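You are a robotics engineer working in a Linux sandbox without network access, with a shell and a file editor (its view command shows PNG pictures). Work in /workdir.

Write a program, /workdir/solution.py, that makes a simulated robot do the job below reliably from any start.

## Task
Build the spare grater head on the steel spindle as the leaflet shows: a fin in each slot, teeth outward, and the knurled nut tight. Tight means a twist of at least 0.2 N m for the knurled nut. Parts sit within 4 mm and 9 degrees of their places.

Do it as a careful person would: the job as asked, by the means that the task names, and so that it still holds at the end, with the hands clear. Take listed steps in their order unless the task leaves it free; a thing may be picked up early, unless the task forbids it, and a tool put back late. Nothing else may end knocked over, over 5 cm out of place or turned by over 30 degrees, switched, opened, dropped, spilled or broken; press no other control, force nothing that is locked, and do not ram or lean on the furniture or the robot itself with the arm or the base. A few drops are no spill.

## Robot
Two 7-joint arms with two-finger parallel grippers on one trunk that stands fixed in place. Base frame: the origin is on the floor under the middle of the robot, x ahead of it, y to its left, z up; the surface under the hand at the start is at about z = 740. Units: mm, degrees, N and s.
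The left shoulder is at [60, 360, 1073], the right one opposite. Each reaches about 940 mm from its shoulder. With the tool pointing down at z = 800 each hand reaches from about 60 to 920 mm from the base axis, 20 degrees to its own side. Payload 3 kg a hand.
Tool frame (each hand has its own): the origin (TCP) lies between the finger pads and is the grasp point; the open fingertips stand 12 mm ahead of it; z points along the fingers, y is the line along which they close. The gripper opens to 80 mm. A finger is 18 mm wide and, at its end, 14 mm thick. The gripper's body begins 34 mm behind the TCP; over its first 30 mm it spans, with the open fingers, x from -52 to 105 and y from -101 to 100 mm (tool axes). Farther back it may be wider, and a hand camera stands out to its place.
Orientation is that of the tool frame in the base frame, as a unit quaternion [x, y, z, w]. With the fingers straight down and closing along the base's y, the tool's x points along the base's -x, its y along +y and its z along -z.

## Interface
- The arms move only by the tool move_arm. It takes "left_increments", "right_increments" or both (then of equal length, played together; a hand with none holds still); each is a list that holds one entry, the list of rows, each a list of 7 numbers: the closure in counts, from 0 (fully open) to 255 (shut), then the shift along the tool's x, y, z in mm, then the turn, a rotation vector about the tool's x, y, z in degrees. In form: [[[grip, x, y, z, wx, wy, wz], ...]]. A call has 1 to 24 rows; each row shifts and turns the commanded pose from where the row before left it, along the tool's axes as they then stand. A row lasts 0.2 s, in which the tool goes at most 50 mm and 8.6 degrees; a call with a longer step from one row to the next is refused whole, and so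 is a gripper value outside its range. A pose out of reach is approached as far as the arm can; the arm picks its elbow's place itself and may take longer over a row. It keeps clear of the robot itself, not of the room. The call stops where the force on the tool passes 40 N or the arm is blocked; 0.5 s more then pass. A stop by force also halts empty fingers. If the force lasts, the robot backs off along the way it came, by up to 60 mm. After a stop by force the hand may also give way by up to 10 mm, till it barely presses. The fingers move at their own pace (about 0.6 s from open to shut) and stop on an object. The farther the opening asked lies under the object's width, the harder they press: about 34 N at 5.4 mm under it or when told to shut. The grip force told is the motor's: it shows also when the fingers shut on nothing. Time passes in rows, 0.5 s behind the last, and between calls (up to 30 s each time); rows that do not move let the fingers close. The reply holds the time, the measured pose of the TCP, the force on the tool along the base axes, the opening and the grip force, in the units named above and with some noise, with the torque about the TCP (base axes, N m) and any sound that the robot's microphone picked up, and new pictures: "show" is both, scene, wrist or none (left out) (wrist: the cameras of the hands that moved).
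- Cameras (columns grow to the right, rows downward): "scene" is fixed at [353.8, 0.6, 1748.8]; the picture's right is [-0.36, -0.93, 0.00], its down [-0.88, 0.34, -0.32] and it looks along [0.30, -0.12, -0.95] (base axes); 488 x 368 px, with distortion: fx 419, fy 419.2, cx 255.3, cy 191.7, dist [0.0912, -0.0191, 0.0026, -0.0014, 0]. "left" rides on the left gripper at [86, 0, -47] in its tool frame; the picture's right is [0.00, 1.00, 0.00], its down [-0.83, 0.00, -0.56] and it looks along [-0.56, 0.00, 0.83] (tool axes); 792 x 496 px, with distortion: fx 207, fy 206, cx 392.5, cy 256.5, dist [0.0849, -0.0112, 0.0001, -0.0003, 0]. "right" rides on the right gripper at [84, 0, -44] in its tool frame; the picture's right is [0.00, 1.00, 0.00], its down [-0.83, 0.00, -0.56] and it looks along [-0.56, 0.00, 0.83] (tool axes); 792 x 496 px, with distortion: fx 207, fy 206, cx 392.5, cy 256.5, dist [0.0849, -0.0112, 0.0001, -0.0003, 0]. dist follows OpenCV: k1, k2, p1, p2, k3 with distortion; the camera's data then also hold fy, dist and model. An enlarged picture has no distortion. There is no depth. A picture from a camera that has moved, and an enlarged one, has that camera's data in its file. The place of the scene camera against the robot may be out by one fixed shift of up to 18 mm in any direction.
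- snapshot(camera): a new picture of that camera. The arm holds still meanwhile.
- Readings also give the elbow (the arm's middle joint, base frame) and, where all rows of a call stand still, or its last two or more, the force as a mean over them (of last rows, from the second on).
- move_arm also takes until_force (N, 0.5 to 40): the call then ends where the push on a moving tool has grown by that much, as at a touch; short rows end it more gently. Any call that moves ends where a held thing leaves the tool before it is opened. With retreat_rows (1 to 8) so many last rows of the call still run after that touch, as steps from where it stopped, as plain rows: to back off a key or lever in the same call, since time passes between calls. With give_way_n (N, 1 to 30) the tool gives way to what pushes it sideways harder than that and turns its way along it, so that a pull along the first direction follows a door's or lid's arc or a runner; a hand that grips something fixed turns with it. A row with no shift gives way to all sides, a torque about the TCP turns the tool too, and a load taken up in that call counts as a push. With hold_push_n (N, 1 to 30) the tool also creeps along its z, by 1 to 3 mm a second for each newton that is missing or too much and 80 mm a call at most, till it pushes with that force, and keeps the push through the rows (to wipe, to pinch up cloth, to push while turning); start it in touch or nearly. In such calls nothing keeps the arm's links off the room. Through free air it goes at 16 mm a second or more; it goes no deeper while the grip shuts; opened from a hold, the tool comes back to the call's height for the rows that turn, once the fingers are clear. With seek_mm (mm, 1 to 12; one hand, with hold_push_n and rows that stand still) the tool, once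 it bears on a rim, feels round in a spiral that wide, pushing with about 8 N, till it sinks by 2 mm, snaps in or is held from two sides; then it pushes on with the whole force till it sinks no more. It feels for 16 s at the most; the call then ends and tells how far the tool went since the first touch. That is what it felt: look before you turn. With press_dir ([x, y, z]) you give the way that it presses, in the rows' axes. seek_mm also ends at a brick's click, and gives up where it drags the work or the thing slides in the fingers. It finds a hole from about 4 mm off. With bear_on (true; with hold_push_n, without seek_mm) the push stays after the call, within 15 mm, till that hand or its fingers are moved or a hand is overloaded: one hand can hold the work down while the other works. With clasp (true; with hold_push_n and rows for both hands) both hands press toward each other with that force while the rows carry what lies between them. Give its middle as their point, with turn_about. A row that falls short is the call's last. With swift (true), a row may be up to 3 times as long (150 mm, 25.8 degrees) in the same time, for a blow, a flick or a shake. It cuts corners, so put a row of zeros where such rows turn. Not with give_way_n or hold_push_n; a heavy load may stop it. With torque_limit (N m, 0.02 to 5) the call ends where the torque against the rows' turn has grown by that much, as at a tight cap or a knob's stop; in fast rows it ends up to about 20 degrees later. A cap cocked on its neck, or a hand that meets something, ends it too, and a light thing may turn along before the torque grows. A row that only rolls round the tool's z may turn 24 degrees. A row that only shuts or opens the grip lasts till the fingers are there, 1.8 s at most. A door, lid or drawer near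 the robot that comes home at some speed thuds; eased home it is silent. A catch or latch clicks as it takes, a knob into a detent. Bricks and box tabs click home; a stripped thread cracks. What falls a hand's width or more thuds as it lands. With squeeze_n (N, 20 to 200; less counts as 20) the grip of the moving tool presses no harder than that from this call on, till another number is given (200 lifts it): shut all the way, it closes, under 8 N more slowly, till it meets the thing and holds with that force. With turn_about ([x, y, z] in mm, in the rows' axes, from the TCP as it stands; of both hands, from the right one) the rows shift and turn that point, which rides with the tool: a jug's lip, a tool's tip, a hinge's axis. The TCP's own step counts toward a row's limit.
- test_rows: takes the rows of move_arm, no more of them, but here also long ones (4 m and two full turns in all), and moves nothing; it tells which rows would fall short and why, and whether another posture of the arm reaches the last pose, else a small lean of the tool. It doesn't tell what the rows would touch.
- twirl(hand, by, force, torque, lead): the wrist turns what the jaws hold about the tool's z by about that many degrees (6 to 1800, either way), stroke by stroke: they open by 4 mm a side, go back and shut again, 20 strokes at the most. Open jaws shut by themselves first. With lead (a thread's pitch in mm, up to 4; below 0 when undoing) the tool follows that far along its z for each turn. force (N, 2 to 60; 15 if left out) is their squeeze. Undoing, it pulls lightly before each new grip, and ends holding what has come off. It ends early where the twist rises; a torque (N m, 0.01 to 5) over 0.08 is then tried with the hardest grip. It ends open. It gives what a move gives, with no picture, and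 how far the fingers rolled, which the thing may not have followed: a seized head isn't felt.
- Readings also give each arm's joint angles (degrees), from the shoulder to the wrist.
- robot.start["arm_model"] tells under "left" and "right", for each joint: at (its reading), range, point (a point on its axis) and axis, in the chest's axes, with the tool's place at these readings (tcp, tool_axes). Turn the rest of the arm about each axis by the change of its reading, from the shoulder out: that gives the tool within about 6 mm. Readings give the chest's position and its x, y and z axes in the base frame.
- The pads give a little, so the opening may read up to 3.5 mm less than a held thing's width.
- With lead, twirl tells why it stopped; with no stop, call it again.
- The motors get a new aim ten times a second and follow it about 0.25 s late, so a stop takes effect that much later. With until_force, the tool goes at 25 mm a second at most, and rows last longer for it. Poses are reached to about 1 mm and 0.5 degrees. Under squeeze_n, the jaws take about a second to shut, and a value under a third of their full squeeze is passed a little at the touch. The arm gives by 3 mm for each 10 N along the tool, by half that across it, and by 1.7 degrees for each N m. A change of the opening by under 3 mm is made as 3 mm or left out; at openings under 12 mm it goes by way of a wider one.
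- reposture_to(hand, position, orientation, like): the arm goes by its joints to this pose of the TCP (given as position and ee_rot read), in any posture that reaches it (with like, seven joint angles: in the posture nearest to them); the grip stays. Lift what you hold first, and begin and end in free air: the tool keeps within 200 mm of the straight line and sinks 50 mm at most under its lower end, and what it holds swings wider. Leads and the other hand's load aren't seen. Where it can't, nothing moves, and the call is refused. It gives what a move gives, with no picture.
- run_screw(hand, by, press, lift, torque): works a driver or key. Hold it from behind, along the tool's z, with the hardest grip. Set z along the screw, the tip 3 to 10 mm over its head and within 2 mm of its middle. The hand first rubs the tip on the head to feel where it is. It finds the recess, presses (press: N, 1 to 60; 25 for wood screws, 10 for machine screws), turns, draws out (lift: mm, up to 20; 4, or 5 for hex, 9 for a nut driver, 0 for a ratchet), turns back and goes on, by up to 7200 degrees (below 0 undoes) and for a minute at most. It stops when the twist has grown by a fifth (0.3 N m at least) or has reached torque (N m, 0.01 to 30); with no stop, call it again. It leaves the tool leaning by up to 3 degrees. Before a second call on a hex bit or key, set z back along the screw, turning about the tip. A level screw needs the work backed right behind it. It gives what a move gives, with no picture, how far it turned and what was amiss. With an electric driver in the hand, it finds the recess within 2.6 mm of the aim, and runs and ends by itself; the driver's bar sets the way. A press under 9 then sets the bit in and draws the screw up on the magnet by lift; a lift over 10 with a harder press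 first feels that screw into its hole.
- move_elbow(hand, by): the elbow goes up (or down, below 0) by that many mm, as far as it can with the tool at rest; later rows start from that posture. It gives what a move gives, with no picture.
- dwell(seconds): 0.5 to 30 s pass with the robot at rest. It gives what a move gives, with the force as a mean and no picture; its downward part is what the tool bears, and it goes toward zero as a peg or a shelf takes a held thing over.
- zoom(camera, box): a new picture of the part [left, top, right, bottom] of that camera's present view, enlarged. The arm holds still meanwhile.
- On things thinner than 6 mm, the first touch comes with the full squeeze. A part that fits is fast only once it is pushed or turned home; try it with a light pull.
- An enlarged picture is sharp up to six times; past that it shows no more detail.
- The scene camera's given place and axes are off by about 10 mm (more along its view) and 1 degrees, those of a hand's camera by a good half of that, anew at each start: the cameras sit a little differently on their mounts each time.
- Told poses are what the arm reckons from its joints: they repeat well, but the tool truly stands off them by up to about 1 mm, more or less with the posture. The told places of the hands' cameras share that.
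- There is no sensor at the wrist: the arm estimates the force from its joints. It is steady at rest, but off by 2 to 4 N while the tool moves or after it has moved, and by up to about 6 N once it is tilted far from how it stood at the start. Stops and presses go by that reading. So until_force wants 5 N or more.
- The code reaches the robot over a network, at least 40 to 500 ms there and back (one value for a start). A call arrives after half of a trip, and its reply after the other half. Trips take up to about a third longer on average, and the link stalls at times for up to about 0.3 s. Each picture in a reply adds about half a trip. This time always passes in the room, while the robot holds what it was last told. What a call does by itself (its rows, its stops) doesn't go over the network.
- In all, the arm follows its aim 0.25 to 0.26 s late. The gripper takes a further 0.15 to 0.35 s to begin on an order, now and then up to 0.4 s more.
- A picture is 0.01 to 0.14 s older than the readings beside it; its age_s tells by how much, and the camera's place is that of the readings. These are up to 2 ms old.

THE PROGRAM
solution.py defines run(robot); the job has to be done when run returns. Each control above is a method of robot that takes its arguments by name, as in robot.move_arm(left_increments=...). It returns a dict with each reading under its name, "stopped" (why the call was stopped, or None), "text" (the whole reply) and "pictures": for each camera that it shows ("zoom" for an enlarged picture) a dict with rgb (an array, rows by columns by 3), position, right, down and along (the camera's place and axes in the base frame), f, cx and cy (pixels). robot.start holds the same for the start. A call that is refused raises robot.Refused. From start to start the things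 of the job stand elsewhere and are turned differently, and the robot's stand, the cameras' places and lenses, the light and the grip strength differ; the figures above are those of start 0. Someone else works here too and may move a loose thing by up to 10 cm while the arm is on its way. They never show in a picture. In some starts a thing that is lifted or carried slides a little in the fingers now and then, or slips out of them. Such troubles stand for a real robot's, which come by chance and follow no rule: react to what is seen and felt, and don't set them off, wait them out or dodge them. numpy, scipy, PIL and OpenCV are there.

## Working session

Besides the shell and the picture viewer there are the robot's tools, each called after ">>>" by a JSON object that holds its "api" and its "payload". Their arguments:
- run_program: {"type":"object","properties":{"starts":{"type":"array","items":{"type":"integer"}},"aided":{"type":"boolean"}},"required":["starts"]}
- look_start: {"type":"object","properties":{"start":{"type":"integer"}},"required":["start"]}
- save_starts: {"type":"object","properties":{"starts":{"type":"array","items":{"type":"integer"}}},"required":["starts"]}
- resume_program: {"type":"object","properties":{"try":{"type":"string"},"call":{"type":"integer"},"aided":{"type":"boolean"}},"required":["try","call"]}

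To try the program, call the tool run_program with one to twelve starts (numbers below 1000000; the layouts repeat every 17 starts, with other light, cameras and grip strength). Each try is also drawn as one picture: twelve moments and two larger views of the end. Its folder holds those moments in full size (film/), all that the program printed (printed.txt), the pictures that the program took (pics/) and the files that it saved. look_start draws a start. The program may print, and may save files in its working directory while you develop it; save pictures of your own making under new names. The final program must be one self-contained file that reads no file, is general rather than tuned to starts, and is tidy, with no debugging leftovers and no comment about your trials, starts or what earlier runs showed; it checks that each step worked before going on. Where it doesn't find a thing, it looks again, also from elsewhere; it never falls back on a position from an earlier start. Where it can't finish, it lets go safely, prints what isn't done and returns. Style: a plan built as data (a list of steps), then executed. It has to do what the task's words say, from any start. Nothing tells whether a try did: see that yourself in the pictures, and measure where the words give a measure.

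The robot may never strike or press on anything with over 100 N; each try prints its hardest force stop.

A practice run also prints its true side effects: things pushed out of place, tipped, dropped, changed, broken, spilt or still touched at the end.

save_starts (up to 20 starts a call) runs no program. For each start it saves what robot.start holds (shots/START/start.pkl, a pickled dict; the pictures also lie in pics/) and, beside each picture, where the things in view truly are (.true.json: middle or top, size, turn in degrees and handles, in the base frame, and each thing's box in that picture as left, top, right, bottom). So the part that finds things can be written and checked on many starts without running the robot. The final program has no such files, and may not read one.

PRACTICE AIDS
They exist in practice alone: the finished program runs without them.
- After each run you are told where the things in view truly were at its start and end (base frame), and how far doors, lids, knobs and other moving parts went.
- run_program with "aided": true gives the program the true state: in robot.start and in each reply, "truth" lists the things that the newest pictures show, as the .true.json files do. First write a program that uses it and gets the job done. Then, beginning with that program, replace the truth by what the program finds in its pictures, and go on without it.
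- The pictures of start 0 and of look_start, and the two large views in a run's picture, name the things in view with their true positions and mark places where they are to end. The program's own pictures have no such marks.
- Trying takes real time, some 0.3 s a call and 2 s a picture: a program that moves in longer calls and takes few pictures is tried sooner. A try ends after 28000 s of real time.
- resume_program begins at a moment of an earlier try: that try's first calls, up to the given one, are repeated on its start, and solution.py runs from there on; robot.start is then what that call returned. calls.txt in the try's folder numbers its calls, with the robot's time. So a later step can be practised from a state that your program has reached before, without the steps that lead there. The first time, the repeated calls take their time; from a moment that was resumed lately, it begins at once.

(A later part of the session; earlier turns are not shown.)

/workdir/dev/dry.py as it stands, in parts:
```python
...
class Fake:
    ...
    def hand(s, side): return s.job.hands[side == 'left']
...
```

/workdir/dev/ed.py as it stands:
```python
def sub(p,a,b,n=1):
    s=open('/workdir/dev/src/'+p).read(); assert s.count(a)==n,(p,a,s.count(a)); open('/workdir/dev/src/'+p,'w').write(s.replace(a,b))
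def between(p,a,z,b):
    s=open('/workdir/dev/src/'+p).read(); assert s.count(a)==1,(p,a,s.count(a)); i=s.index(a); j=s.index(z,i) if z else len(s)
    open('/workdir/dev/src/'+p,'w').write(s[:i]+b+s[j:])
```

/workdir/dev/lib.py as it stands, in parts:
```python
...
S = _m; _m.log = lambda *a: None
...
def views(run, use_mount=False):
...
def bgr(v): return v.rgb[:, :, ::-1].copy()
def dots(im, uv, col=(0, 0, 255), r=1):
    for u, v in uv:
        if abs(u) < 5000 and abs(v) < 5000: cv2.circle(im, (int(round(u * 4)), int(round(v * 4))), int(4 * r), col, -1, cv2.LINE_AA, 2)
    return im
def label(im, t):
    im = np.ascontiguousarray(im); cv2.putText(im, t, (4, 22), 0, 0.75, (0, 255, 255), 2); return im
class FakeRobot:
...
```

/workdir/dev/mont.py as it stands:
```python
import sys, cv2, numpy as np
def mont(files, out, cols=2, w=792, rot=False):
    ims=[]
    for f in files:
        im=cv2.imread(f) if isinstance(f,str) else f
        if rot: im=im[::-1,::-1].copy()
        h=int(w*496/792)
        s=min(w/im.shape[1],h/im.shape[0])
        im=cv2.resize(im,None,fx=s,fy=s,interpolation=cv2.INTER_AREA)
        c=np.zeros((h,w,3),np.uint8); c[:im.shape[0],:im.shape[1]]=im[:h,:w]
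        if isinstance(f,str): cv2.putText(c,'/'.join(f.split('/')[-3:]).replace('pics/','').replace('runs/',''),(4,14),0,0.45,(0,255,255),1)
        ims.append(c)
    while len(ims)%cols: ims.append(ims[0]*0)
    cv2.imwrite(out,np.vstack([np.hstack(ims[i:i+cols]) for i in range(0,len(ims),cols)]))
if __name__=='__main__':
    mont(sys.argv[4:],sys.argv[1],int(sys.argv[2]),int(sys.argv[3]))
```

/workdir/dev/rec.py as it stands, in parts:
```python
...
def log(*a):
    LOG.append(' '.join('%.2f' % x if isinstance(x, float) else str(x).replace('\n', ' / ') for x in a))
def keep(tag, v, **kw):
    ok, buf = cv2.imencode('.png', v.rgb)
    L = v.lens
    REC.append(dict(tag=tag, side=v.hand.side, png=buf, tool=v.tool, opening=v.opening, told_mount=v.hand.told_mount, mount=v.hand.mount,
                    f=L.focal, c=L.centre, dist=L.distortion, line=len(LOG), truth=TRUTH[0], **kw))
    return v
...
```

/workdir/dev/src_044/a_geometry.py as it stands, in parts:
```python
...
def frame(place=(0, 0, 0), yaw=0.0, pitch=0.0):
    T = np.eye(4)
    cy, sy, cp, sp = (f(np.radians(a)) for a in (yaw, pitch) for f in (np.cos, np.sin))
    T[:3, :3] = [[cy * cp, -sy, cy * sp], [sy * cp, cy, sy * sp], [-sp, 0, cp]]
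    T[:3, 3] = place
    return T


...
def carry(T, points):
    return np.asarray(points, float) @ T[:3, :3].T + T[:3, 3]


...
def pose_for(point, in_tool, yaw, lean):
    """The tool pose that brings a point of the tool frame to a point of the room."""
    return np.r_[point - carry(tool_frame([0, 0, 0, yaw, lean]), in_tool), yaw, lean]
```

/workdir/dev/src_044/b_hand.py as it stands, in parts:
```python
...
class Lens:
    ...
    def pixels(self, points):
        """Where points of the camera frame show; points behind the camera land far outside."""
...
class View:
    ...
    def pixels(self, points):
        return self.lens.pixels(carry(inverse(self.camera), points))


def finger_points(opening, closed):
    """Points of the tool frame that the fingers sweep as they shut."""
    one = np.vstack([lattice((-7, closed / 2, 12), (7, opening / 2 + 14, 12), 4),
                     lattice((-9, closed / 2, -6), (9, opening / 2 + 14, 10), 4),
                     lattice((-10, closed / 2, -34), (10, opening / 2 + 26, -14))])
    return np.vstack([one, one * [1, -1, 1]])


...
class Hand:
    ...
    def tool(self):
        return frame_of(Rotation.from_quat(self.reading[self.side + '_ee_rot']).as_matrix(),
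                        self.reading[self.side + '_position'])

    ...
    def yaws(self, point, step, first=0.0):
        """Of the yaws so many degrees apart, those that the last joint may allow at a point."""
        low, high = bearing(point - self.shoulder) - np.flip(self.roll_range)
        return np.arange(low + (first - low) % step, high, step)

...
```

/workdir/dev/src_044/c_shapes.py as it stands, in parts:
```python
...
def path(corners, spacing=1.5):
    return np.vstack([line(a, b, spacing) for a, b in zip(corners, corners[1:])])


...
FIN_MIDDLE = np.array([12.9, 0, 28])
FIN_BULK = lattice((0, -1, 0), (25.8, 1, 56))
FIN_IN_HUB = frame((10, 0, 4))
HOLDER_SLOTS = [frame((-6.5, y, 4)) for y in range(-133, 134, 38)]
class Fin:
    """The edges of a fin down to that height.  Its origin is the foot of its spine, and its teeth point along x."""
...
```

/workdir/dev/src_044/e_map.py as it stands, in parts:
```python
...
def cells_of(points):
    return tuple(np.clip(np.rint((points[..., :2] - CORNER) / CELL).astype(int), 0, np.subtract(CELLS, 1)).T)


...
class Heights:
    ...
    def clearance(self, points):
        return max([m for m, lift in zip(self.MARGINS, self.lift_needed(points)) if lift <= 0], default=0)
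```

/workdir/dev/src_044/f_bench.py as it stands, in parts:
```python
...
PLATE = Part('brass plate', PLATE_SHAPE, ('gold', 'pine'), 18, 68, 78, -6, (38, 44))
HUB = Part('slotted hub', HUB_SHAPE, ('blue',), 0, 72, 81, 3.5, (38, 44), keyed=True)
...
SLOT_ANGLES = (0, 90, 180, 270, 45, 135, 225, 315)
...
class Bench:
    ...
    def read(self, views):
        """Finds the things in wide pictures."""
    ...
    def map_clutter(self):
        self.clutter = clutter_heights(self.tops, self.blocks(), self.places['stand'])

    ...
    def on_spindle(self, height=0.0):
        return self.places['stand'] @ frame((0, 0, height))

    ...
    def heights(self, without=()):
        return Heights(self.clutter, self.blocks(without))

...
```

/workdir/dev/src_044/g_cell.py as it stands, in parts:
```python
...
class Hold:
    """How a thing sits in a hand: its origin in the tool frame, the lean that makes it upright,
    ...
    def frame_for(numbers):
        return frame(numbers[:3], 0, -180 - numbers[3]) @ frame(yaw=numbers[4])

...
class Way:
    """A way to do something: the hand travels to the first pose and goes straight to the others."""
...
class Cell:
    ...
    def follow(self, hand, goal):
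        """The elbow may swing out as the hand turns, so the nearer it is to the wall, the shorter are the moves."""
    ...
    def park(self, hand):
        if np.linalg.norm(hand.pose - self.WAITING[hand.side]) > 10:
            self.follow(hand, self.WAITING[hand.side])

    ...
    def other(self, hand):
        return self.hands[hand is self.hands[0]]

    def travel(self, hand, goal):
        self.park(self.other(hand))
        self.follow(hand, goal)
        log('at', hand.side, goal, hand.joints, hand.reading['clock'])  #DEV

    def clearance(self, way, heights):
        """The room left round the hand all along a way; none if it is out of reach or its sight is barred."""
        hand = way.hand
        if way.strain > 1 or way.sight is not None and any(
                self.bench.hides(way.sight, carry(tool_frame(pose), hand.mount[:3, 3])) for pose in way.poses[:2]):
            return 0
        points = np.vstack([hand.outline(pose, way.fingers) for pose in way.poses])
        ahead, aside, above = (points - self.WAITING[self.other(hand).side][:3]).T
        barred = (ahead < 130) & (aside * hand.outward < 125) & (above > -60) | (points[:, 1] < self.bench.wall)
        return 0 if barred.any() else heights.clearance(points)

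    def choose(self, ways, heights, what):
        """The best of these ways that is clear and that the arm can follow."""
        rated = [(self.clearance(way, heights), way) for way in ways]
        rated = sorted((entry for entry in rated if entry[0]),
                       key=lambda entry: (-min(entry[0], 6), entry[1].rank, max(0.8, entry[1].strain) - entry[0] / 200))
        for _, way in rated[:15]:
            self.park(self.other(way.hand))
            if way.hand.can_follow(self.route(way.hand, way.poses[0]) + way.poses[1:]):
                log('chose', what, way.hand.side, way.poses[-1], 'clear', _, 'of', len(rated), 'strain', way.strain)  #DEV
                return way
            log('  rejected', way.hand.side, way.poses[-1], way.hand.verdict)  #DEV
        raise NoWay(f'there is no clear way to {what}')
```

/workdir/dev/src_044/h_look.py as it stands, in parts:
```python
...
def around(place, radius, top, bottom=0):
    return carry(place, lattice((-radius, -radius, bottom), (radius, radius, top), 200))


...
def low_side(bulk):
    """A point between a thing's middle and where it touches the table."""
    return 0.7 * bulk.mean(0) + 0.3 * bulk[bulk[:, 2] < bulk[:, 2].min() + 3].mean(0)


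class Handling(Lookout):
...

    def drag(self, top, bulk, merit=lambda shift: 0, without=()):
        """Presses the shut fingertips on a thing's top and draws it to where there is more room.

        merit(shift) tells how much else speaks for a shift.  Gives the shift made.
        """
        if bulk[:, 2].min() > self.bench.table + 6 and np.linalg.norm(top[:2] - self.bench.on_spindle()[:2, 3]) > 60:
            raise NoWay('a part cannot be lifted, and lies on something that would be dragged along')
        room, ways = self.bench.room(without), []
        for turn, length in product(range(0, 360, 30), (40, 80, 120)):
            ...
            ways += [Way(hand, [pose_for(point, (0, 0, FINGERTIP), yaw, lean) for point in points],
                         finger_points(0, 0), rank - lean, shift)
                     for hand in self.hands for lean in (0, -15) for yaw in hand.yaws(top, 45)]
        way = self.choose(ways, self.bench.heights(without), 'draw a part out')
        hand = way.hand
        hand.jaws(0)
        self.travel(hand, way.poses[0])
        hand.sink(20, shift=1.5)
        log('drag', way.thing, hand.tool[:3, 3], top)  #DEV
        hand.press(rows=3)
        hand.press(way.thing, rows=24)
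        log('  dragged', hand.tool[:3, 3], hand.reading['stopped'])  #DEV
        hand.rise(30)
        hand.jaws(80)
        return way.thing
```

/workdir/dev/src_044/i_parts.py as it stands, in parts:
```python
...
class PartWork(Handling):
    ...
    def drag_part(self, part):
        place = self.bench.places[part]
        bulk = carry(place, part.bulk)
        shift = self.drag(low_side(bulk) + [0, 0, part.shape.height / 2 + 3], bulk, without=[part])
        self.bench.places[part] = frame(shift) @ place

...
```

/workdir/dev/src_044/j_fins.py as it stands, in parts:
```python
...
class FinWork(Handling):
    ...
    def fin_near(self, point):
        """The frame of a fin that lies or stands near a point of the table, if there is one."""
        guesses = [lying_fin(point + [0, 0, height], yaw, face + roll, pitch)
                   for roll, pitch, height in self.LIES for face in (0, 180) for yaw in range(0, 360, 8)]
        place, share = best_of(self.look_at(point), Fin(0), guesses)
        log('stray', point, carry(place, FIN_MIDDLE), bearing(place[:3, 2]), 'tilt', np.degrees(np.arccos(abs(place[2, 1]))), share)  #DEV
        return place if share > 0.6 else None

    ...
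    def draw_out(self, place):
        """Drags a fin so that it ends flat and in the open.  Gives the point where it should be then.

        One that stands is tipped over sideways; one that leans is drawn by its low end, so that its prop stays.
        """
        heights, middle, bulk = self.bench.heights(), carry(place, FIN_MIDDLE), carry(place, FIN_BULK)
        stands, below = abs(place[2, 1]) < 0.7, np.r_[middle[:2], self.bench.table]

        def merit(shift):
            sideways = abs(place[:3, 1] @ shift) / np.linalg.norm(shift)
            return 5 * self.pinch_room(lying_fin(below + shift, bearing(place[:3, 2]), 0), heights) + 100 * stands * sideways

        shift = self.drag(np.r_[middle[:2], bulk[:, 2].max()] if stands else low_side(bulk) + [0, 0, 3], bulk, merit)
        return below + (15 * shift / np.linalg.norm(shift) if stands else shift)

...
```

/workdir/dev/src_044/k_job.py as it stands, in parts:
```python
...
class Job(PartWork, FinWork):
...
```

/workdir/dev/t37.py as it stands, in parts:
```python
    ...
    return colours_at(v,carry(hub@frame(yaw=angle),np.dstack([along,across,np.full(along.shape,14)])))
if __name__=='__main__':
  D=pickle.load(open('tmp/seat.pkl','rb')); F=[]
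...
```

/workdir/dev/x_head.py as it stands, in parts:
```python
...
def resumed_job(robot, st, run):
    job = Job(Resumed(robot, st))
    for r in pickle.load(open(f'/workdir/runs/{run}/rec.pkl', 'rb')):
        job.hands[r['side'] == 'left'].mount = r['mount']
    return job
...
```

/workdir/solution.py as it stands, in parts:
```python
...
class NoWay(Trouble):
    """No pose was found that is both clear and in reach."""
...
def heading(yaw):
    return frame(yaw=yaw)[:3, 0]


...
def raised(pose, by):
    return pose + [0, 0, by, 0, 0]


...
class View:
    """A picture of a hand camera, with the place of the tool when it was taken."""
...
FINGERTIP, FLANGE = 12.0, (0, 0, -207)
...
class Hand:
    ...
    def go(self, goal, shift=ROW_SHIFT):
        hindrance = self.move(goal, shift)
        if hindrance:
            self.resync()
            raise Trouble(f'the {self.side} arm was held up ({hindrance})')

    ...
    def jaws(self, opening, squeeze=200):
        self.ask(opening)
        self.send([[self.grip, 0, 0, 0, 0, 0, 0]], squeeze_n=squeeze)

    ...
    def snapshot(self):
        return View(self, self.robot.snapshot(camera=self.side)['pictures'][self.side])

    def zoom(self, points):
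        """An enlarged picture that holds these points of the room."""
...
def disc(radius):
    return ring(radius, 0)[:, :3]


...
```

```bash
cd /workdir; F='settle\|^at \|peaks\|^survey\|elbow\|rejected\|^recover\|near wall'; awk '/== put a fin in the slot at 180/{f=1} /== put a fin in the slot at 270/{f=0} f' runs/045_start63/log.txt | grep -v "$F" | awk '/^down/{n++; if(n>7 && n%6) next} !/^down/{n=0} {print}' | cut -c1-125 | head -60; grep '^stand\|^pads' runs/045_start63/log.txt; grep '^base\|^seat s' runs/045_start63/log.txt | tr '\n' ';'
```

```text
== put a fin in the slot at 180 degrees
chose the slot right [603.79 -96.02 857.62   0.6    0.  ] clear 16 of 18 strain 0.75
chose a fin right [ 496.09 -189.73  785.32    0.79    0.  ] clear 16 of 6 strain 0.89
fin 6 [510.12 -95.78 740.95] -179.28 0.86 [-0.2  -0.01  0.1 ] 0.92
shut 1.00 26.80 [ -21.58    0.18   41.27    0.23 -179.68] [ 496.5 -190.9  786.3] 394.10
base [635.89 -95.28 813.76] 0.04 0.76
down [0.4 0. ] [ 0.48 -0.54 15.88] True [-0.2, 1.6, 2.6]
down [-0.9  0. ] [-1.62 -0.64 15.98] True [0.1, 2.1, 2.8]
down [1.7 0. ] [ 1.58 -0.24 15.88] True [0.1, 2.4, 1.2]
down [-2.2  0. ] [-2.12 -0.54 15.68] True [-0.4, 2.0, 2.6]
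down [3. 0.] [ 2.68 -0.44 16.18] True [-0.8, 1.8, 1.9]
down [-3.5  0. ] [-4.01 -0.44 15.42] True [-0.3, 0.7, 1.5]
down [ 0.4 -0.8] [ 0.68 -1.14 15.98] True [-0.2, 1.5, 1.3]
down [ 1.7 -0.8] [ 1.18 -1.54 18.28] True [-0.7, 1.6, 1.6]
down [3.  0.8] [ 2.48  0.06 18.38] True [-0.1, 0.7, 2.2]
down [5.6 0.8] [ 5.48  0.05 19.88] True [-1.2, 2.2, 2.0]
TROUBLE put a fin in the slot at 180 degrees: the fin does not go into its slot.
base [636.22 -95.49 813.49] -0.20 0.77
down [0.4 0. ] [ 0.72  0.4  17.99] True [1.4, 2.2, 2.5]
down [-0.9  0. ] [-1.5  -0.91 18.05] True [-0.2, 2.3, 2.2]
down [1.7 0. ] [ 1.5  -0.2  18.45] True [0.9, 1.4, 1.4]
down [-2.2  0. ] [-2.5  -0.12 18.05] True [-0.6, 3.3, 1.8]
down [3. 0.] [ 2.7  -0.7  18.85] True [-1.0, 2.2, 2.4]
down [-3.5  0. ] [-3.3  -0.62 18.35] True [1.0, 2.1, 2.1]
down [ 0.4 -0.8] [ 0.2  -0.96 18.05] True [-0.6, 1.3, 1.1]
down [ 1.7 -0.8] [ 1.7  -1.1  18.55] True [-2.0, 1.2, 2.4]
down [3.  0.8] [ 2.8   0.3  18.55] True [-0.2, 2.5, 2.0]
down [5.6 0.8] [ 5.3  -0.39 19.15] True [-0.4, 2.8, 1.5]
TROUBLE put a fin in the slot at 180 degrees: the fin does not go into its slot.
base [635.9  -95.69 813.42] -0.16 0.76
down [0.4 0. ] [-0.08 -0.56 17.61] True [1.2, 0.7, 2.0]
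down [-0.9  0. ] [-1.58 -0.76 18.11] True [-1.5, 1.6, 3.1]
down [1.7 0. ] [ 1.42 -0.25 18.21] True [0.3, 1.9, 3.1]
down [-2.2  0. ] [-2.88 -0.46 18.11] True [-1.1, 2.6, 4.0]
down [3. 0.] [ 3.12 -0.95 18.91] True [-1.3, 1.5, 2.4]
down [-3.5  0. ] [-3.68  0.13 18.11] True [0.1, 0.5, 0.3]
down [ 0.4 -0.8] [ 0.02 -1.06 18.21] True [0.4, 2.2, 4.0]
down [ 1.7 -0.8] [ 1.42 -1.15 18.51] True [-0.3, 2.5, 2.3]
down [3.  0.8] [ 1.92  0.35 18.51] True [0.3, 2.0, 2.5]
down [5.6 0.8] [ 6.32  0.26 19.81] True [-0.8, 3.0, 2.6]
TROUBLE put a fin in the slot at 180 degrees: the fin does not go into its slot.
base [636.21 -95.85 813.68] 0.02 0.75
down [0.4 0. ] [ 0.17 -0.4  17.22] True [0.8, 1.3, 3.4]
down [-0.9  0. ] [-0.83 -0.6  17.72] True [-1.6, 2.0, 1.6]
down [1.7 0. ] [ 1.27 -0.5  17.92] True [-0.6, 0.9, 2.0]
down [-2.2  0. ] [-2.23 -0.8  17.72] True [-0.3, -0.1, 2.3]
down [3. 0.] [ 1.97 -0.1  17.72] True [0.1, 2.2, 1.6]
down [-3.5  0. ] [-3.43 -0.   17.82] True [0.7, 0.9, 0.9]
down [ 0.4 -0.8] [ 0.27 -0.9  18.02] True [-1.7, 1.3, 3.0]
down [ 1.7 -0.8] [ 1.17 -1.2  18.02] True [0.5, 2.0, 1.5]
down [3.  0.8] [ 2.77  0.59 18.12] True [0.6, 1.8, 2.6]
down [5.6 0.8] [ 4.97  0.59 18.62] True [-0.2, 1.7, 1.2]
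TROUBLE put a fin in the slot at 180 degrees: the fin does not go into its slot.
base [635.69 -96.1  813.96] -0.14 0.74
down [0.4 0. ] [-0.08 -0.21 16.65] True [-0.6, 2.4, 1.7]
down [-0.9  0. ] [-0.98 -1.11 17.25] True [-1.3, 0.5, 1.1]
down [1.7 0. ] [ 1.92  0.1  17.95] True [0.1, 3.3, 2.2]
down [-2.2  0. ] [-2.48 -0.21 17.55] True [-1.0, 2.0, 3.2]
down [3. 0.] [ 2.44 -0.69 18.09] True [0.6, 0.9, 1.6]
down [-3.5  0. ] [-3.85 -0.   17.64] True [-0.6, 1.3, 1.5]
pads right [ 2.7   0.51 -7.16  0.   -0.05  0.08] 1.00
pads left [ 4.04 -0.4   4.58  0.24  0.52 -0.24] 1.00
stand right [ -0.21  -0.26   0.09  -0.14   0.09  -0.09 635.82 -95.72 740.38  -0.03] 0.86 4
stand left [  0.3    0.    -0.02   0.01  -0.13   0.14 635.25 -95.32 739.42   0.05] 0.85 4
seat slotted hub [ 0.9  -0.13  3.53] 0.16 0.86;base [635.74 -95.04 813.71] -0.11 0.77;base [635.29 -95.69 812.62] 0.60 0.68;base [635.89 -95.28 813.76] 0.04 0.76;base [636.22 -95.49 813.49] -0.20 0.77;base [635.9  -95.69 813.42] -0.16 0.76;base [636.21 -95.85 813.68] 0.02 0.75;base [635.69 -96.1  813.96] -0.14 0.74;base [636.37 -96.15 813.56] 0.01 0.75;base [636.03 -96.12 813.9 ] 0.05 0.76;base [635.55 -95.1  813.84] -0.10 0.74;base [635.98 -95.31 814.04] -0.27 0.75;base [636.01 -95.45 813.75] -0.25 0.79;base [636.19 -95.84 813.85] -0.01 0.62;base [635.49 -94.88 814.03] 0.16 0.42;base [634.7  -95.03 814.37] 2.25 0.40;
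```

```bash
cd /workdir; F='settle\|^at \|peaks\|^survey\|elbow\|rejected\|^recover\|near wall'; awk '/== put a fin in the slot at 45/{f=1} /== put a fin in the slot at 135/{f=0} f' runs/045_start61/log.txt | grep -v "$F" | awk '/^down/{n++; if(n>5 && n%8) next} !/^down/{n=0} {print}' | cut -c1-125 | head -32; grep '^stand\|^pads' runs/045_start61/log.txt; grep '^base\|^seat s' runs/045_start61/log.txt | tr '\n' ';'
```

```text
== put a fin in the slot at 45 degrees
chose the slot left [634.34 -12.   858.23 -89.48   0.  ] clear 16 of 9 strain 0.83
chose a fin left [498.69  51.19 785.19  -3.34   0.  ] clear 16 of 3 strain 0.85
fin 0 [505.49 -82.9  740.85] 176.56 0.79 [-0.28  0.02  0.08] 0.95
shut 1.10 29.60 [ -21.05    0.17   41.47   -0.01 -179.75] [499.1  50.5 786.4] 740.40
base [633.76 -44.34 814.58] 44.25 0.28
down [0.4 0. ] [ 0.58 -0.73  9.02] True [1.4, 0.9, 0.4]
down [-0.9  0. ] [-0.52 -0.54  9.02] True [0.6, 0.3, -2.4]
down [1.7 0. ] [ 1.99 -1.01  8.62] True [1.7, 0.5, -1.6]
down [-2.2  0. ] [-2.42 -0.57  9.32] True [1.1, 0.9, -0.5]
down [3. 0.] [ 3.38 -0.59  8.32] True [0.7, -0.2, 0.6]
down [0.4 0.8] [0.6  0.88 8.65] True [0.9, -1.7, -1.1]
down [5.6 0. ] [ 5.63 -0.82  8.05] True [0.5, 0.9, 0.6]
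down [5.6 0.8] [5.51 0.18 8.45] True [-0.2, 0.1, 1.3]
TROUBLE put a fin in the slot at 45 degrees: the fin does not go into its slot.
base [633.72 -44.75 814.96] 45.51 0.32
down [0.4 0. ] [ 0.66 -0.54 16.94] True [0.6, 1.9, -0.5]
down [-0.9  0. ] [-0.94 -0.43 17.94] True [-1.6, 1.4, 0.2]
down [1.7 0. ] [ 0.86 -0.04 17.94] True [0.1, 1.9, 0.2]
down [-2.2  0. ] [-1.93  0.18 18.34] True [-1.0, 1.9, -0.9]
down [3. 0.] [ 3.6  -0.51  8.07] True [-1.2, 0.3, 0.5]
down [0.4 0.8] [0.35 0.54 8.6 ] True [0.9, -0.7, 0.5]
down [5.6 0. ] [ 5.84 -0.91  8.  ] True [-0.1, -0.7, 0.3]
down [5.6 0.8] [5.35 0.4  8.1 ] True [-0.2, 0.1, -0.2]
TROUBLE put a fin in the slot at 45 degrees: the fin does not go into its slot.
base [634.13 -45.46 814.03] 46.38 0.37
down [0.4 0. ] [-0.07  0.34 18.1 ] True [0.4, 1.6, -0.9]
down [-0.9  0. ] [-0.33 -0.77 18.47] True [-0.7, 0.5, -0.1]
down [1.7 0. ] [ 1.65 -1.42 17.97] True [-0.4, 0.1, -0.8]
down [-2.2  0. ] [-3.12 -0.3  19.47] True [0.1, 0.9, 0.2]
down [3. 0.] [ 3.38 -0.44  9.17] True [-0.4, -0.1, 0.3]
down [0.4 0.8] [0.7  0.69 9.47] True [0.6, -0.3, -0.7]
pads right [  0.89   5.94 -13.     0.05   0.3   -0.52] 1.00
pads left [-0.91  5.98  1.57  0.13  0.44 -0.11] 0.98
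stand right [ -0.25   0.88  -0.39   0.5    0.11  -0.07 634.73 -44.32 739.5    0.12] 0.87 4
stand left [ -0.12   0.57  -0.28   0.37   0.06  -0.04 634.41 -45.18 740.05   0.04] 0.86 4
seat slotted hub [-0.38  0.93  1.84] 44.71 0.84;base [634.37 -43.79 812.99] 44.78 0.76;base [634.28 -44.3  813.04] 45.05 0.73;base [634.72 -44.2  812.91] 45.40 0.75;base [634.63 -43.5  813.23] 45.52 0.57;base [633.76 -44.34 814.58] 44.25 0.28;base [633.72 -44.75 814.96] 45.51 0.32;base [634.13 -45.46 814.03] 46.38 0.37;base [634.22 -45.2  813.97] 48.18 0.41;base [634.19 -45.07 814.38] 48.55 0.37;base [634.25 -44.79 814.03] 42.78 0.34;base [634.03 -45.63 814.43] 44.60 0.35;base [633.92 -45.29 814.61] 44.93 0.30;base [633.75 -45.49 814.38] 45.17 0.31;base [634.47 -44.95 813.18] 45.64 0.36;base [634.57 -44.62 813.46] 45.77 0.35;base [505.52 -83.25 740.41] 176.85 0.87;base [634.65 -44.25 813.59] 46.24 0.33;
```

```bash
cd /workdir; cat dev/pics.py dev/lib.py; python3 - <<'E'
import pickle
for s in (61,63):
    R=pickle.load(open(f'/workdir/runs/045_start{s}/rec.pkl','rb'))
    print(s,[ (i,r['line']) for i,r in enumerate(R) if r['tag']=='base for fin'][:16])
E
```

```text
from lib import *
V,H,T=views(sys.argv[1],True)
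ims=[label(bgr(v),v.tag+' '+v.hand.side[0]) for v in V if v.tag.startswith(tuple(sys.argv[2].split(',')))]
sl=slice(*[int(a) if a else None for a in (sys.argv[5] if len(sys.argv)>5 else ':').split(':')])
print(len(ims)); mont(ims[sl],'tmp/m.png',int(sys.argv[3]),int(sys.argv[4]))
import sys, pickle, glob, numpy as np, cv2, importlib.util, os
sys.path.insert(0, '/workdir/dev')
from mont import mont
np.set_printoptions(precision=2, suppress=True, linewidth=170)
def load_src():
    g = {}
    for f in sorted(glob.glob('/workdir/dev/src/*.py')):
        exec(compile(open(f).read(), f, 'exec'), g)
    return g
import types
_m = types.ModuleType('sol'); sys.modules['sol'] = _m
for _f in sorted(glob.glob('/workdir/dev/src/*.py')):
    exec(compile(open(_f).read(), _f, 'exec'), _m.__dict__)
S = _m; _m.log = lambda *a: None
globals().update({k: v for k, v in _m.__dict__.items() if not k.startswith('__')})
class FakeHand:
    pass
def views(run, use_mount=False):
    REC = pickle.load(open(f'{run}/rec.pkl', 'rb')); hands = {}; out = []; T = None
    for r in REC:
        if 'png' not in r:
            if r['tag'] == 'truth': T = r['T']
            continue
        if r['side'] not in hands:
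            h = hands[r['side']] = FakeHand(); h.side = r['side']; h.told_mount = r['told_mount']; h.mount = r['told_mount']
        h = hands[r['side']]; h.opening = r['opening']
        if use_mount: h.mount = r['mount']
        C = r['tool'] @ h.told_mount
        pic = dict(rgb=cv2.imdecode(r['png'], 1), position=C[:3, 3], right=C[:3, 0], down=C[:3, 1], along=C[:3, 2], f=r['f'][0], fy=r['f'][1], cx=r['c'][0], cy=r['c'][1], dist=r['dist'])
        v = S.View(h, pic); v.tag = r['tag']; v.rec = r; out.append(v)
    return out, hands, T
def bgr(v): return v.rgb[:, :, ::-1].copy()
def dots(im, uv, col=(0, 0, 255), r=1):
    for u, v in uv:
        if abs(u) < 5000 and abs(v) < 5000: cv2.circle(im, (int(round(u * 4)), int(round(v * 4))), int(4 * r), col, -1, cv2.LINE_AA, 2)
    return im
def label(im, t):
    im = np.ascontiguousarray(im); cv2.putText(im, t, (4, 22), 0, 0.75, (0, 255, 255), 2); return im
class FakeRobot:
    Refused = RuntimeError
    def __init__(s, st): s.start = pickle.load(open(f'/workdir/shots/{st % 17}/start.pkl', 'rb'))
    def test_rows(s, **k): return {'text': 'every row is in reach'}
def offline(run, which=-1):
    """A Job with the bench as a recorded survey shows it."""
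    st = int(run.split('start')[-1]); V, H, _ = views(run, True)
    job = S.Job(FakeRobot(st)); job.park = lambda h: None
    for h in job.hands:
        if h.side in H: h.mount = H[h.side].mount
    sv = [v for v in V if v.tag == 'survey']; n = len(sv) // 4; which %= n
    job.bench.read(sv[4 * which:4 * which + 4])
    return job, V
def hmap(h, lo=740, hi=1000):
    return cv2.applyColorMap(np.clip((h[::-1, ::-1] - lo) / (hi - lo) * 255, 0, 255).astype(np.uint8), cv2.COLORMAP_TURBO)
61 [(30, 92), (31, 92), (35, 110), (36, 110), (40, 128), (41, 128), (56, 179), (57, 179), (61, 223), (62, 223), (65, 325), (66, 325), (69, 422), (70, 422), (73, 528), (74, 528)]
63 [(32, 101), (33, 101), (37, 119), (38, 119), (42, 139), (43, 139), (46, 249), (47, 249), (50, 355), (51, 355), (54, 454), (55, 454), (58, 541), (59, 541), (62, 650), (63, 650)]
```

```bash
cd /workdir; export OMP_NUM_THREADS=1; cat > dev/t38.py <<'E'
from lib import *
ims=[]
for s,idx in ((63,(38,43,47)),(61,(41,62,66))):
    V,H,_=views(f'runs/045_start{s}',True)
    for i in idx:
        v=V[i]; im=bgr(v); T=v.tool@Hold.frame_for(v.rec['hold'])
        dots(im,v.pixels(carry(T,Fin(0).marks[:,:3])))
        ims.append(label(im,f'{s} {i} {v.hand.side}'))
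mont(ims,'tmp/m.png',3,560)
E
python3 dev/t38.py
```

```text
(no output)
```

View /workdir/tmp/m.png

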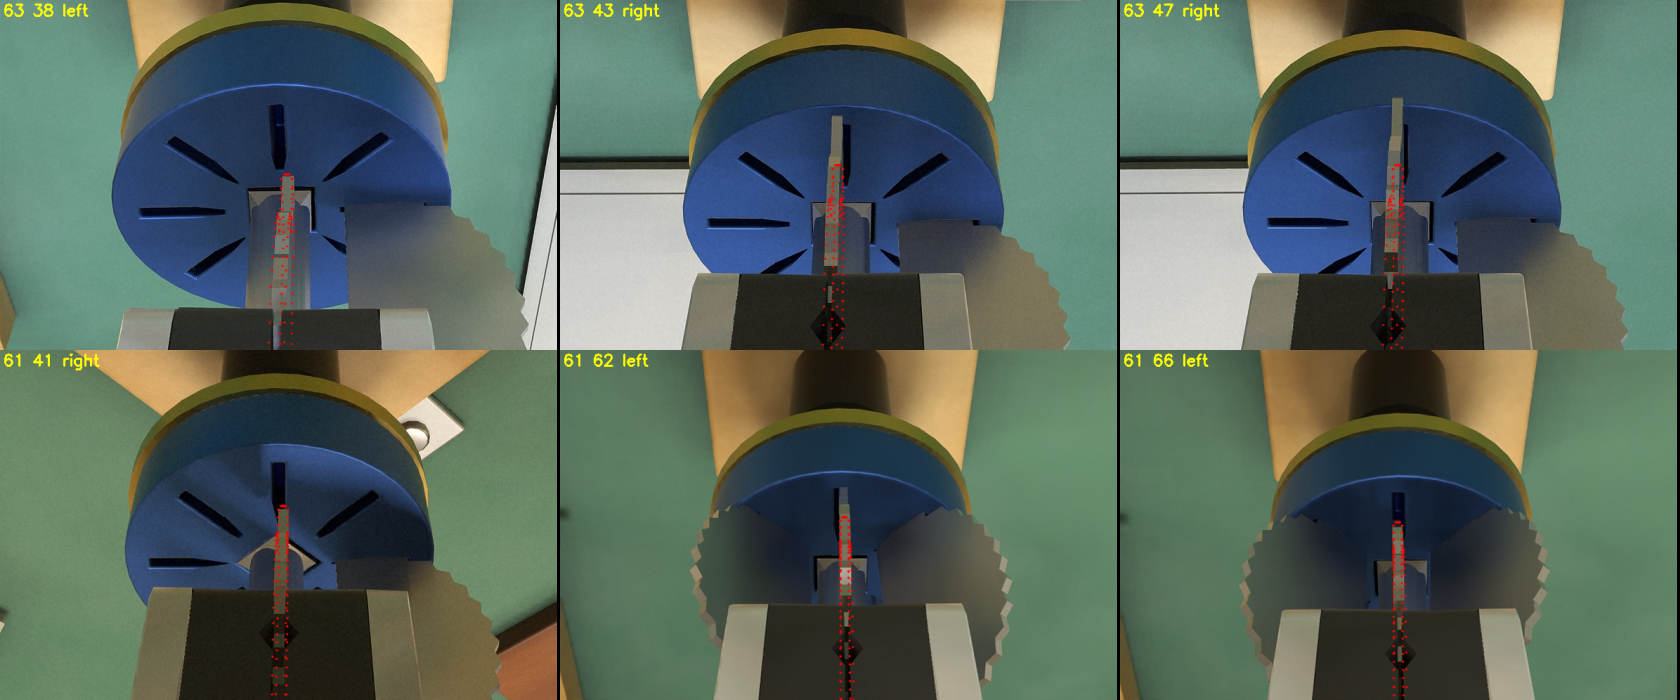

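```bash
cd /workdir; export OMP_NUM_THREADS=1; grep -h '^stray' runs/045_start62/log.txt | head -4;  grep -h '^stray' runs/045_start63/log.txt | head -7; python3 dev/pics.py runs/045_start62 'look at' 2 520 0:2; cp tmp/m.png tmp/a.png; python3 dev/pics.py runs/045_start63 'look at' 2 520 0:2; python3 -c "
import cv2,numpy as np; cv2.imwrite('tmp/m.png',np.vstack([cv2.imread('tmp/a.png'),cv2.imread('tmp/m.png')]))"
python3 - <<'E'
import glob,collections
c=collections.Counter(); dep=[]
for f in glob.glob('/workdir/runs/04[1245]_*/log.txt'):
    n=0; fin=False
    for l in open(f):
        if l.startswith('base'): n=0; fin=True
        elif l.startswith(('==','tip')): fin=False
        elif fin and l.startswith('down'):
            n+=1; off=l[l.index('['):l.index(']')+1]; d=float(l.split(']')[1].replace('[',' ').split()[2])
            if d<7: c[n,off]+=1
            elif n==1: dep.append(round(d,1))
print(sorted(c.items())); print(sorted(dep))
E
```

```text
stray [646.   -96.   740.81] [653.3  -94.88 749.5 ] 91.81 tilt 18.12 0.86
stray [646.   -96.   740.81] [653.28 -95.04 750.88] 91.86 tilt 18.49 0.80
stray [646.   -96.   740.81] [653.39 -94.99 750.01] 91.93 tilt 19.23 0.92
stray [646.   -98.   740.81] [653.4  -94.99 750.78] 91.85 tilt 17.64 0.89
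stray [562.   -90.   739.42] [568.99 -95.76 757.91] -179.82 tilt 89.86 0.82
stray [532.     4.   739.42] [521.34  13.9  757.76] 90.68 tilt 12.52 0.38
stray [610.    68.   739.42] [616.4   56.59 744.94] 78.37 tilt 29.17 0.54
stray [808.    36.   739.42] [807.39  61.92 738.54] -0.08 tilt 20.44 0.48
stray [ 744.   -226.    739.42] [ 723.91 -230.99  748.55] -90.14 tilt 22.19 0.73
stray [564.   -90.   739.42] [568.86 -96.13 757.38] -179.82 tilt 89.69 0.82
stray [ 738.   -222.    739.42] [ 713.85 -211.57  719.26] -88.05 tilt 31.01 0.68
24
70
[((1, '[0.4 0. ]'), 256), ((2, '[-0.9  0. ]'), 10), ((3, '[1.7 0. ]'), 6), ((5, '[3. 0.]'), 1), ((7, '[ 0.4 -0.8]'), 4), ((8, '[0.4 0.8]'), 2), ((18, '[3.  0.8]'), 1), ((24, '[5.6 0.8]'), 2)]
[8.0, 8.5, 8.8, 9.0, 9.1, 9.5, 9.6, 9.8, 9.8, 9.9, 9.9, 9.9, 10.0, 10.1, 10.2, 10.2, 10.2, 10.4, 10.6, 10.7, 10.8, 10.9, 11.5, 12.6, 13.2, 13.3, 14.2, 15.9, 16.6, 16.9, 17.2, 17.2, 17.2, 17.4, 17.6, 17.7, 17.9, 18.0, 18.0, 18.0, 18.1, 18.1, 18.1, 18.7, 19.6, 19.8, 21.0, 21.1]
```

View /workdir/tmp/m.png

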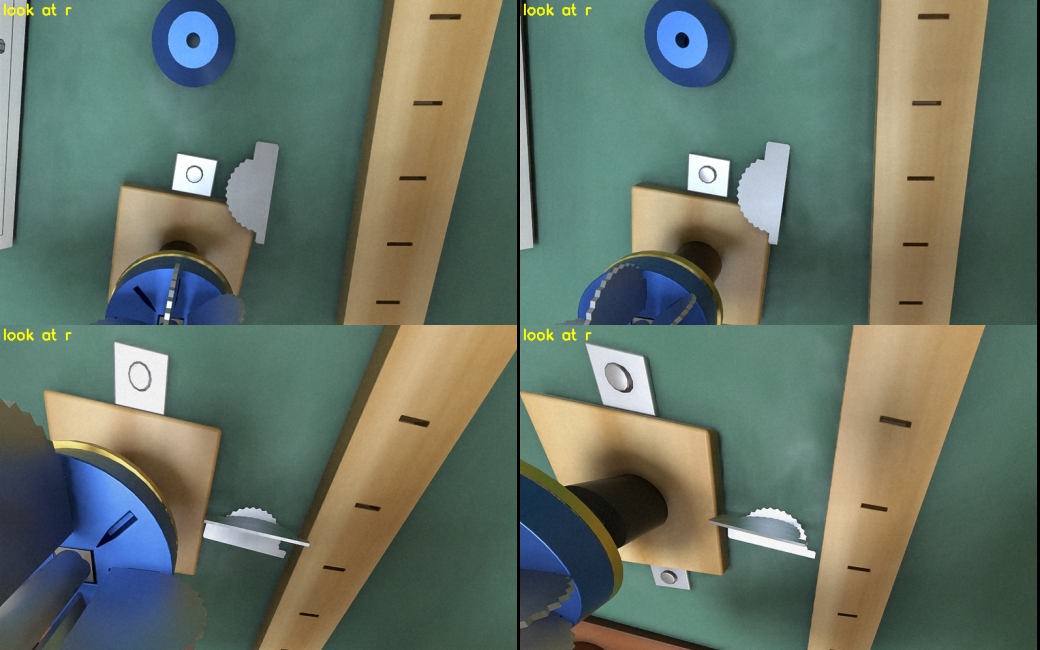

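```bash
cd /workdir; export OMP_NUM_THREADS=1; cat > dev/t39.py <<'E'
from lib import *
import time
def setup(run, filled, mounted=(PLATE,HUB)):
    st = int(run.split('start')[-1]); V, H, _ = views(run, True)
    job = S.Job(FakeRobot(st)); job.park = lambda h: None
    for h in job.hands: h.mount = H[h.side].mount
    b=job.bench; l=[x for x in open(run+'/log.txt') if x.startswith('stand')][-1]; n=[float(x) for x in l[l.index('[')+1:l.index(']')].split()]
    b.places['stand']=frame(n[6:9],n[9]); b.table=n[8]
    sv=[v for v in V if v.tag=='survey']; b.read(sv[:4]); b.mounted=list(mounted); b.filled=list(SLOT_ANGLES[:filled]); b.fins=[]
    b.read(sv[-4:]); la=[v for v in V if v.tag=='look at']
    return job,la
if __name__=='__main__':
  for run,filled in (('runs/045_start62',7),('runs/045_start63',6)):
    job,la=setup(run,filled); job.look_at=lambda p: la[:2]
    place=job.fin_near(la[0].rec['guess']); b=job.bench; b.strays=[place]; b.map_clutter(); b.strays=[]
    pickle.dump(place,open(f'tmp/place{run[-2:]}.pkl','wb'))
    bulk=carry(place,FIN_BULK); top=low_side(bulk)+[0,0,3]; H=b.heights()
    print(run,'top',top,'dist',np.linalg.norm(top[:2]-b.on_spindle()[:2,3]),'clutter',b.clutter[cells_of(bulk)].max(),'low',bulk[:,2].min())
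    if run[-1]=='3': top=np.r_[carry(place,FIN_MIDDLE)[:2],bulk[:,2].max()]
    for lean in (0,-15,-30,15,30):
        print(lean,[(h.side[0],int(y),c) for h in job.hands for y in h.yaws(top,15) for c in [job.clearance(Way(h,[pose_for(top+[0,0,3],(0,0,12),y,lean)],finger_points(0,0)),H)] if c])
E
python3 dev/t39.py
```

```text
runs/045_start62 top [ 655.44 -102.43  749.83] dist 63.56418988658444 clutter 740.81 low 738.9655930602092
0 []
-15 []
-30 [('r', 90, 2)]
15 []
30 []
runs/045_start63 top [574.24 -95.75 756.07] dist 61.009550485731246 clutter 739.42 low 740.4090113931699
0 []
-15 []
-30 [('l', 15, 6), ('l', 30, 4)]
15 []
30 []
```

```bash
cd /workdir/dev; cat > /tmp/e.py <<'E'
import sys; sys.path.insert(0,'/workdir/dev')
from ed import *
between('h_look.py','    def drag(',"        hand = way.hand\n        hand.jaws(0)",'''    def drag(self, tops, bulk, merit=lambda shift: 0, without=()):
        """Presses the shut fingertips on one of these points of a thing, the first if it can, and draws it to more room.

        merit(shift) tells how much else speaks for a shift.  Gives the shift made.
        """
        if bulk[:, 2].min() > self.bench.table + 6 and np.linalg.norm((bulk.mean(0) - self.bench.on_spindle()[:3, 3])[:2]) > 70:
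            raise NoWay('a part cannot be lifted, and lies on something that would be dragged along')
        room, heights, ways = self.bench.room(without), self.bench.heights(without), []
        touches = [Way(hand, [pose_for(top + [0, 0, lift], (-lean / 5, 0, FINGERTIP), yaw, lean) for lift in (10, 3)],
                       finger_points(0, 0), 6 * rank - lean, top) for rank, top in enumerate(tops)
                   for hand in self.hands for lean in (0, -15, -30) for yaw in hand.yaws(top, 15)]
        touches = [touch for _, touch in self.rate(touches, heights)[:30]]
        for turn, length in product(range(0, 360, 30), (40, 80, 120)):
            shift = length * heading(turn)
            free = sum(min(20, room[cells_of(bulk + share * shift)].min()) for share in (0.3, 0.6, 1))
            rank = length / 10 - merit(shift) - free
            for touch in touches:
                middle, end = (touch.poses[1] + [*(share * shift), 0, 0] for share in (0.5, 1))
                poses = [*touch.poses, middle, raised(end, self.bench.table + 3 - touch.thing[2])]
                ways.append(Way(touch.hand, poses, touch.fingers, touch.rank + rank, shift))
        way = self.choose(ways, heights, 'draw a part out')
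''')
sub('h_look.py',"log('drag', way.thing, hand.tool[:3, 3], top)","log('drag', way.thing, hand.tool[:3, 3], tops[0])")
between('g_cell.py','    def choose(',"            self.park(self.other(way.hand))",'''    def rate(self, ways, heights):
        """Those of these ways that are clear, each after its clearance, the best first."""
        rated = [(self.clearance(way, heights), way) for way in ways]
        return sorted((entry for entry in rated if entry[0]),
                      key=lambda entry: (-min(entry[0], 6), entry[1].rank, max(0.8, entry[1].strain) - entry[0] / 200))

    def choose(self, ways, heights, what):
        """The best of these ways that is clear and that the arm can follow."""
        for _, way in self.rate(ways, heights)[:15]:
''')
sub('g_cell.py',"'clear', _, 'of', len(rated), 'strain'","'clear', _, 'strain'")
sub('i_parts.py',"""        shift = self.drag(low_side(bulk) + [0, 0, part.shape.height / 2 + 3], bulk, without=[part])
""","""        others = carry(place, disc(0.6 * part.shape.radius)[::6] + [0, 0, part.shape.height / 2])
        shift = self.drag(np.vstack([low_side(bulk), others]) + [0, 0, part.shape.height / 2 + 3], bulk, without=[part])
""")
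sub('j_fins.py',"""        shift = self.drag(np.r_[middle[:2], bulk[:, 2].max()] if stands else low_side(bulk) + [0, 0, 3], bulk, merit)
""","""        tops = np.vstack([low_side(bulk), sorted(carry(place, FIN_FACE), key=lambda point: point[2])]) + [0, 0, 3]
        shift = self.drag([np.r_[middle[:2], bulk[:, 2].max()]] if stands else tops, bulk, merit)
""")
sub('c_shapes.py',"FIN_IN_HUB =","FIN_FACE = [(6, 0, 3), (10, 0, 14), (3, 0, 28), (22, 0, 28), (10, 0, 42), (3, 0, 52)]\nFIN_IN_HUB =")
sub('j_fins.py',"return place if share > 0.6 else None","return place if share > 0.6 and carry(place, FIN_MIDDLE)[2] > self.bench.table - 5 else None")
E
python3 /tmp/e.py
cat >> x_head.py <<'E'
def restored_job(robot, run, filled, fins, hub_yaw=0, last_survey=False):
    st = int(run.split('start')[-1]); job = resumed_job(robot, st % 17, run); b = job.bench
    sv = []
    for r in pickle.load(open(f'/workdir/runs/{run}/rec.pkl', 'rb')):
        if r['tag'] == 'survey':
            h = job.hands[r['side'] == 'left']; C = r['tool'] @ r['told_mount']
            v = View(h, dict(rgb=cv2.imdecode(r['png'], 1), position=C[:3, 3], right=C[:3, 0], down=C[:3, 1], along=C[:3, 2], f=r['f'][0], fy=r['f'][1], cx=r['c'][0], cy=r['c'][1], dist=r['dist']))
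            v.tool, v.opening = r['tool'], r['opening']; sv.append(v)
    for r in pickle.load(open(f'/workdir/runs/{run}/rec.pkl', 'rb')): job.hands[r['side'] == 'left'].told_mount = r['told_mount']
    l = [x for x in open(f'/workdir/runs/{run}/log.txt') if x.startswith('stand')][-1]; n = [float(x) for x in l[l.index('[') + 1:l.index(']')].split()]
    b.places['stand'] = frame(n[6:9], n[9]); b.table = n[8]; b.read(sv[:4]); b.surveys = 1
    b.mounted = [PLATE, HUB]; b.filled = list(SLOT_ANGLES[:filled]); b.fins = list(fins)
    for p in b.mounted: b.places.pop(p, None)
    b.hub = frame(b.on_spindle(73.5)[:3, 3], hub_yaw)
    return job
E
cat > x_side.py <<'E'

def _run(robot):
    job = restored_job(robot, '045_start63', 2, [1, 2, 3, 4, 5, 6]); hand, viewer = job.hands
    hand.grip = 255; hand.hold = Hold(6, np.array([-21.58, 0.18, 41.27, 0.23, -179.68]), FIN_BULK)
    viewer.jaws(80)
    job.travel(viewer, pose_for(np.add(job.MEETING, (0, 265 * viewer.outward, 55)), viewer.mount[:3, 3], -90 * viewer.outward, -15))
    hand.go(np.array([*job.MEETING, 0, 0]))
    keep('side', viewer.zoom(around(hand.tool, 45, 65, -25)), hold=hand.hold.numbers, held=hand.tool)
    keep('side', viewer.snapshot(), hold=hand.hold.numbers, held=hand.tool)
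    print(hand.tool[:3, 3], hand.opening, [t for t in robot.snapshot(camera='left')['truth'] if t['name'] == 'toothed fin' and t['centre'][2] > 900])
    hand.go(job.WAITING['right']); job.park(viewer)
E
cd ..; cat dev/src/*.py dev/rec.py dev/x_head.py dev/x_side.py > solution.py; awk '$2>393 && $2<412' runs/045_start63/calls.txt; grep '^fin ' runs/045_start63/log.txt | head -3 | cut -c1-8
```

```text
309 394.1 s move_arm
310 395.3 s move_arm
311 396.7 s move_arm
312 398.1 s move_arm
313 399.6 s move_arm
314 399.7 s zoom
315 401.3 s move_arm
316 401.4 s zoom
317 402.4 s move_arm
318 403.6 s move_arm
319 404.4 s move_arm
320 405.6 s move_arm
321 406.4 s move_arm
322 407.5 s move_arm
323 408.3 s move_arm
324 409.5 s move_arm
325 411.0 s move_arm
326 411.7 s move_arm
fin 7 [5
fin 0 [5
fin 6 [5
```

>>> {"api": "resume_program", "payload": {"try": "045_start63", "call": 316, "aided": true}}

```text
start 63: the program ran to its end; ended at 413 s after 5 calls; force stops 0; side effects: none; picture: runs/046_start63/film.png
truly, at the start (base frame, mm): brass back plate middle [713.0, 46.0, 760.0], turned -14.0 degrees; slotted hub middle [395.0, -85.0, 747.0], turned 36.0 degrees; toothed fin middle [501.0, 38.0, 772.0], turned -179.0 degrees; toothed fin middle [502.0, 0.0, 772.0], turned -179.0 degrees; toothed fin middle [502.0, -38.0, 772.0], turned -179.0 degrees; toothed fin middle [503.0, -76.0, 772.0], turned -179.0 degrees; toothed fin middle [503.0, -114.0, 772.0], turned -179.0 degrees; toothed fin middle [504.0, -152.0, 772.0], turned -179.0 degrees; toothed fin middle [504.0, -190.0, 772.0], turned -179.0 degrees; toothed fin middle [505.0, -228.0, 772.0], turned -179.0 degrees; nose cap middle [381.0, -218.0, 749.0], turned 28.0 degrees; fibre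 washer middle [641.0, 64.0, 759.0], turned -14.0 degrees; knurled nut middle [651.0, -206.0, 750.0], turned 141.0 degrees; steel spindle middle [635.0, -95.0, 825.0], turned -90.0 degrees; head leaflet middle [806.0, -300.0, 873.0], turned -89.0 degrees; perforated sleeve middle [545.0, 235.0, 769.0], turned 0.0 degrees
truly, at the end (base frame, mm): brass back plate middle [635.0, -95.0, 810.0], turned -154.0 degrees; slotted hub middle [635.0, -95.0, 819.0], turned 0.0 degrees; toothed fin middle [636.0, -72.0, 844.0], turned 90.0 degrees; toothed fin middle [502.0, -1.0, 772.0], turned -179.0 degrees; toothed fin middle [502.0, -39.0, 772.0], turned -179.0 degrees; toothed fin middle [503.0, -77.0, 772.0], turned -179.0 degrees; toothed fin middle [503.0, -115.0, 772.0], turned -179.0 degrees; toothed fin middle [504.0, -153.0, 772.0], turned -179.0 degrees; toothed fin middle [459.0, -348.0, 762.0], turned 59.0 degrees; toothed fin middle [659.0, -94.0, 844.0], turned 0.0 degrees; nose cap middle [381.0, -218.0, 749.0], turned 28.0 degrees; fibre washer middle [641.0, 64.0, 759.0], turned -14.0 degrees; knurled nut middle [601.0, -331.0, 750.0], turned 136.0 degrees; head leaflet middle [806.0, -300.0, 873.0], turned -89.0 degrees; steel cup middle [505.0, 345.0, 757.0], turned 0.0 degrees; perforated sleeve middle [545.0, 235.0, 769.0], turned 0.0 degrees
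1090, in park
    self.follow(hand, self.WAITING[hand.side])
    ~~~~~~~~~~~^^^^^^^^^^^^^^^^^^^^^^^^^^^^^^^
  File "solution.py", line 1085, in follow
    hand.go(hand.pose + share * span)
    ~~~~~~~^^^^^^^^^^^^^^^^^^^^^^^^^^
  File "solution.py", line 300, in go
    hindrance = self.move(goal, shift)
  File "solution.py", line 293, in move
    hindrance = self.send(self.rows([tool_frame(pose) for pose in batch]), **options)
  File "solution.py", line 278, in send
    raise Trouble(f'what the {self.side} hand held has slipped out')
<run_path>.Trouble: what the right hand held has slipped out
```

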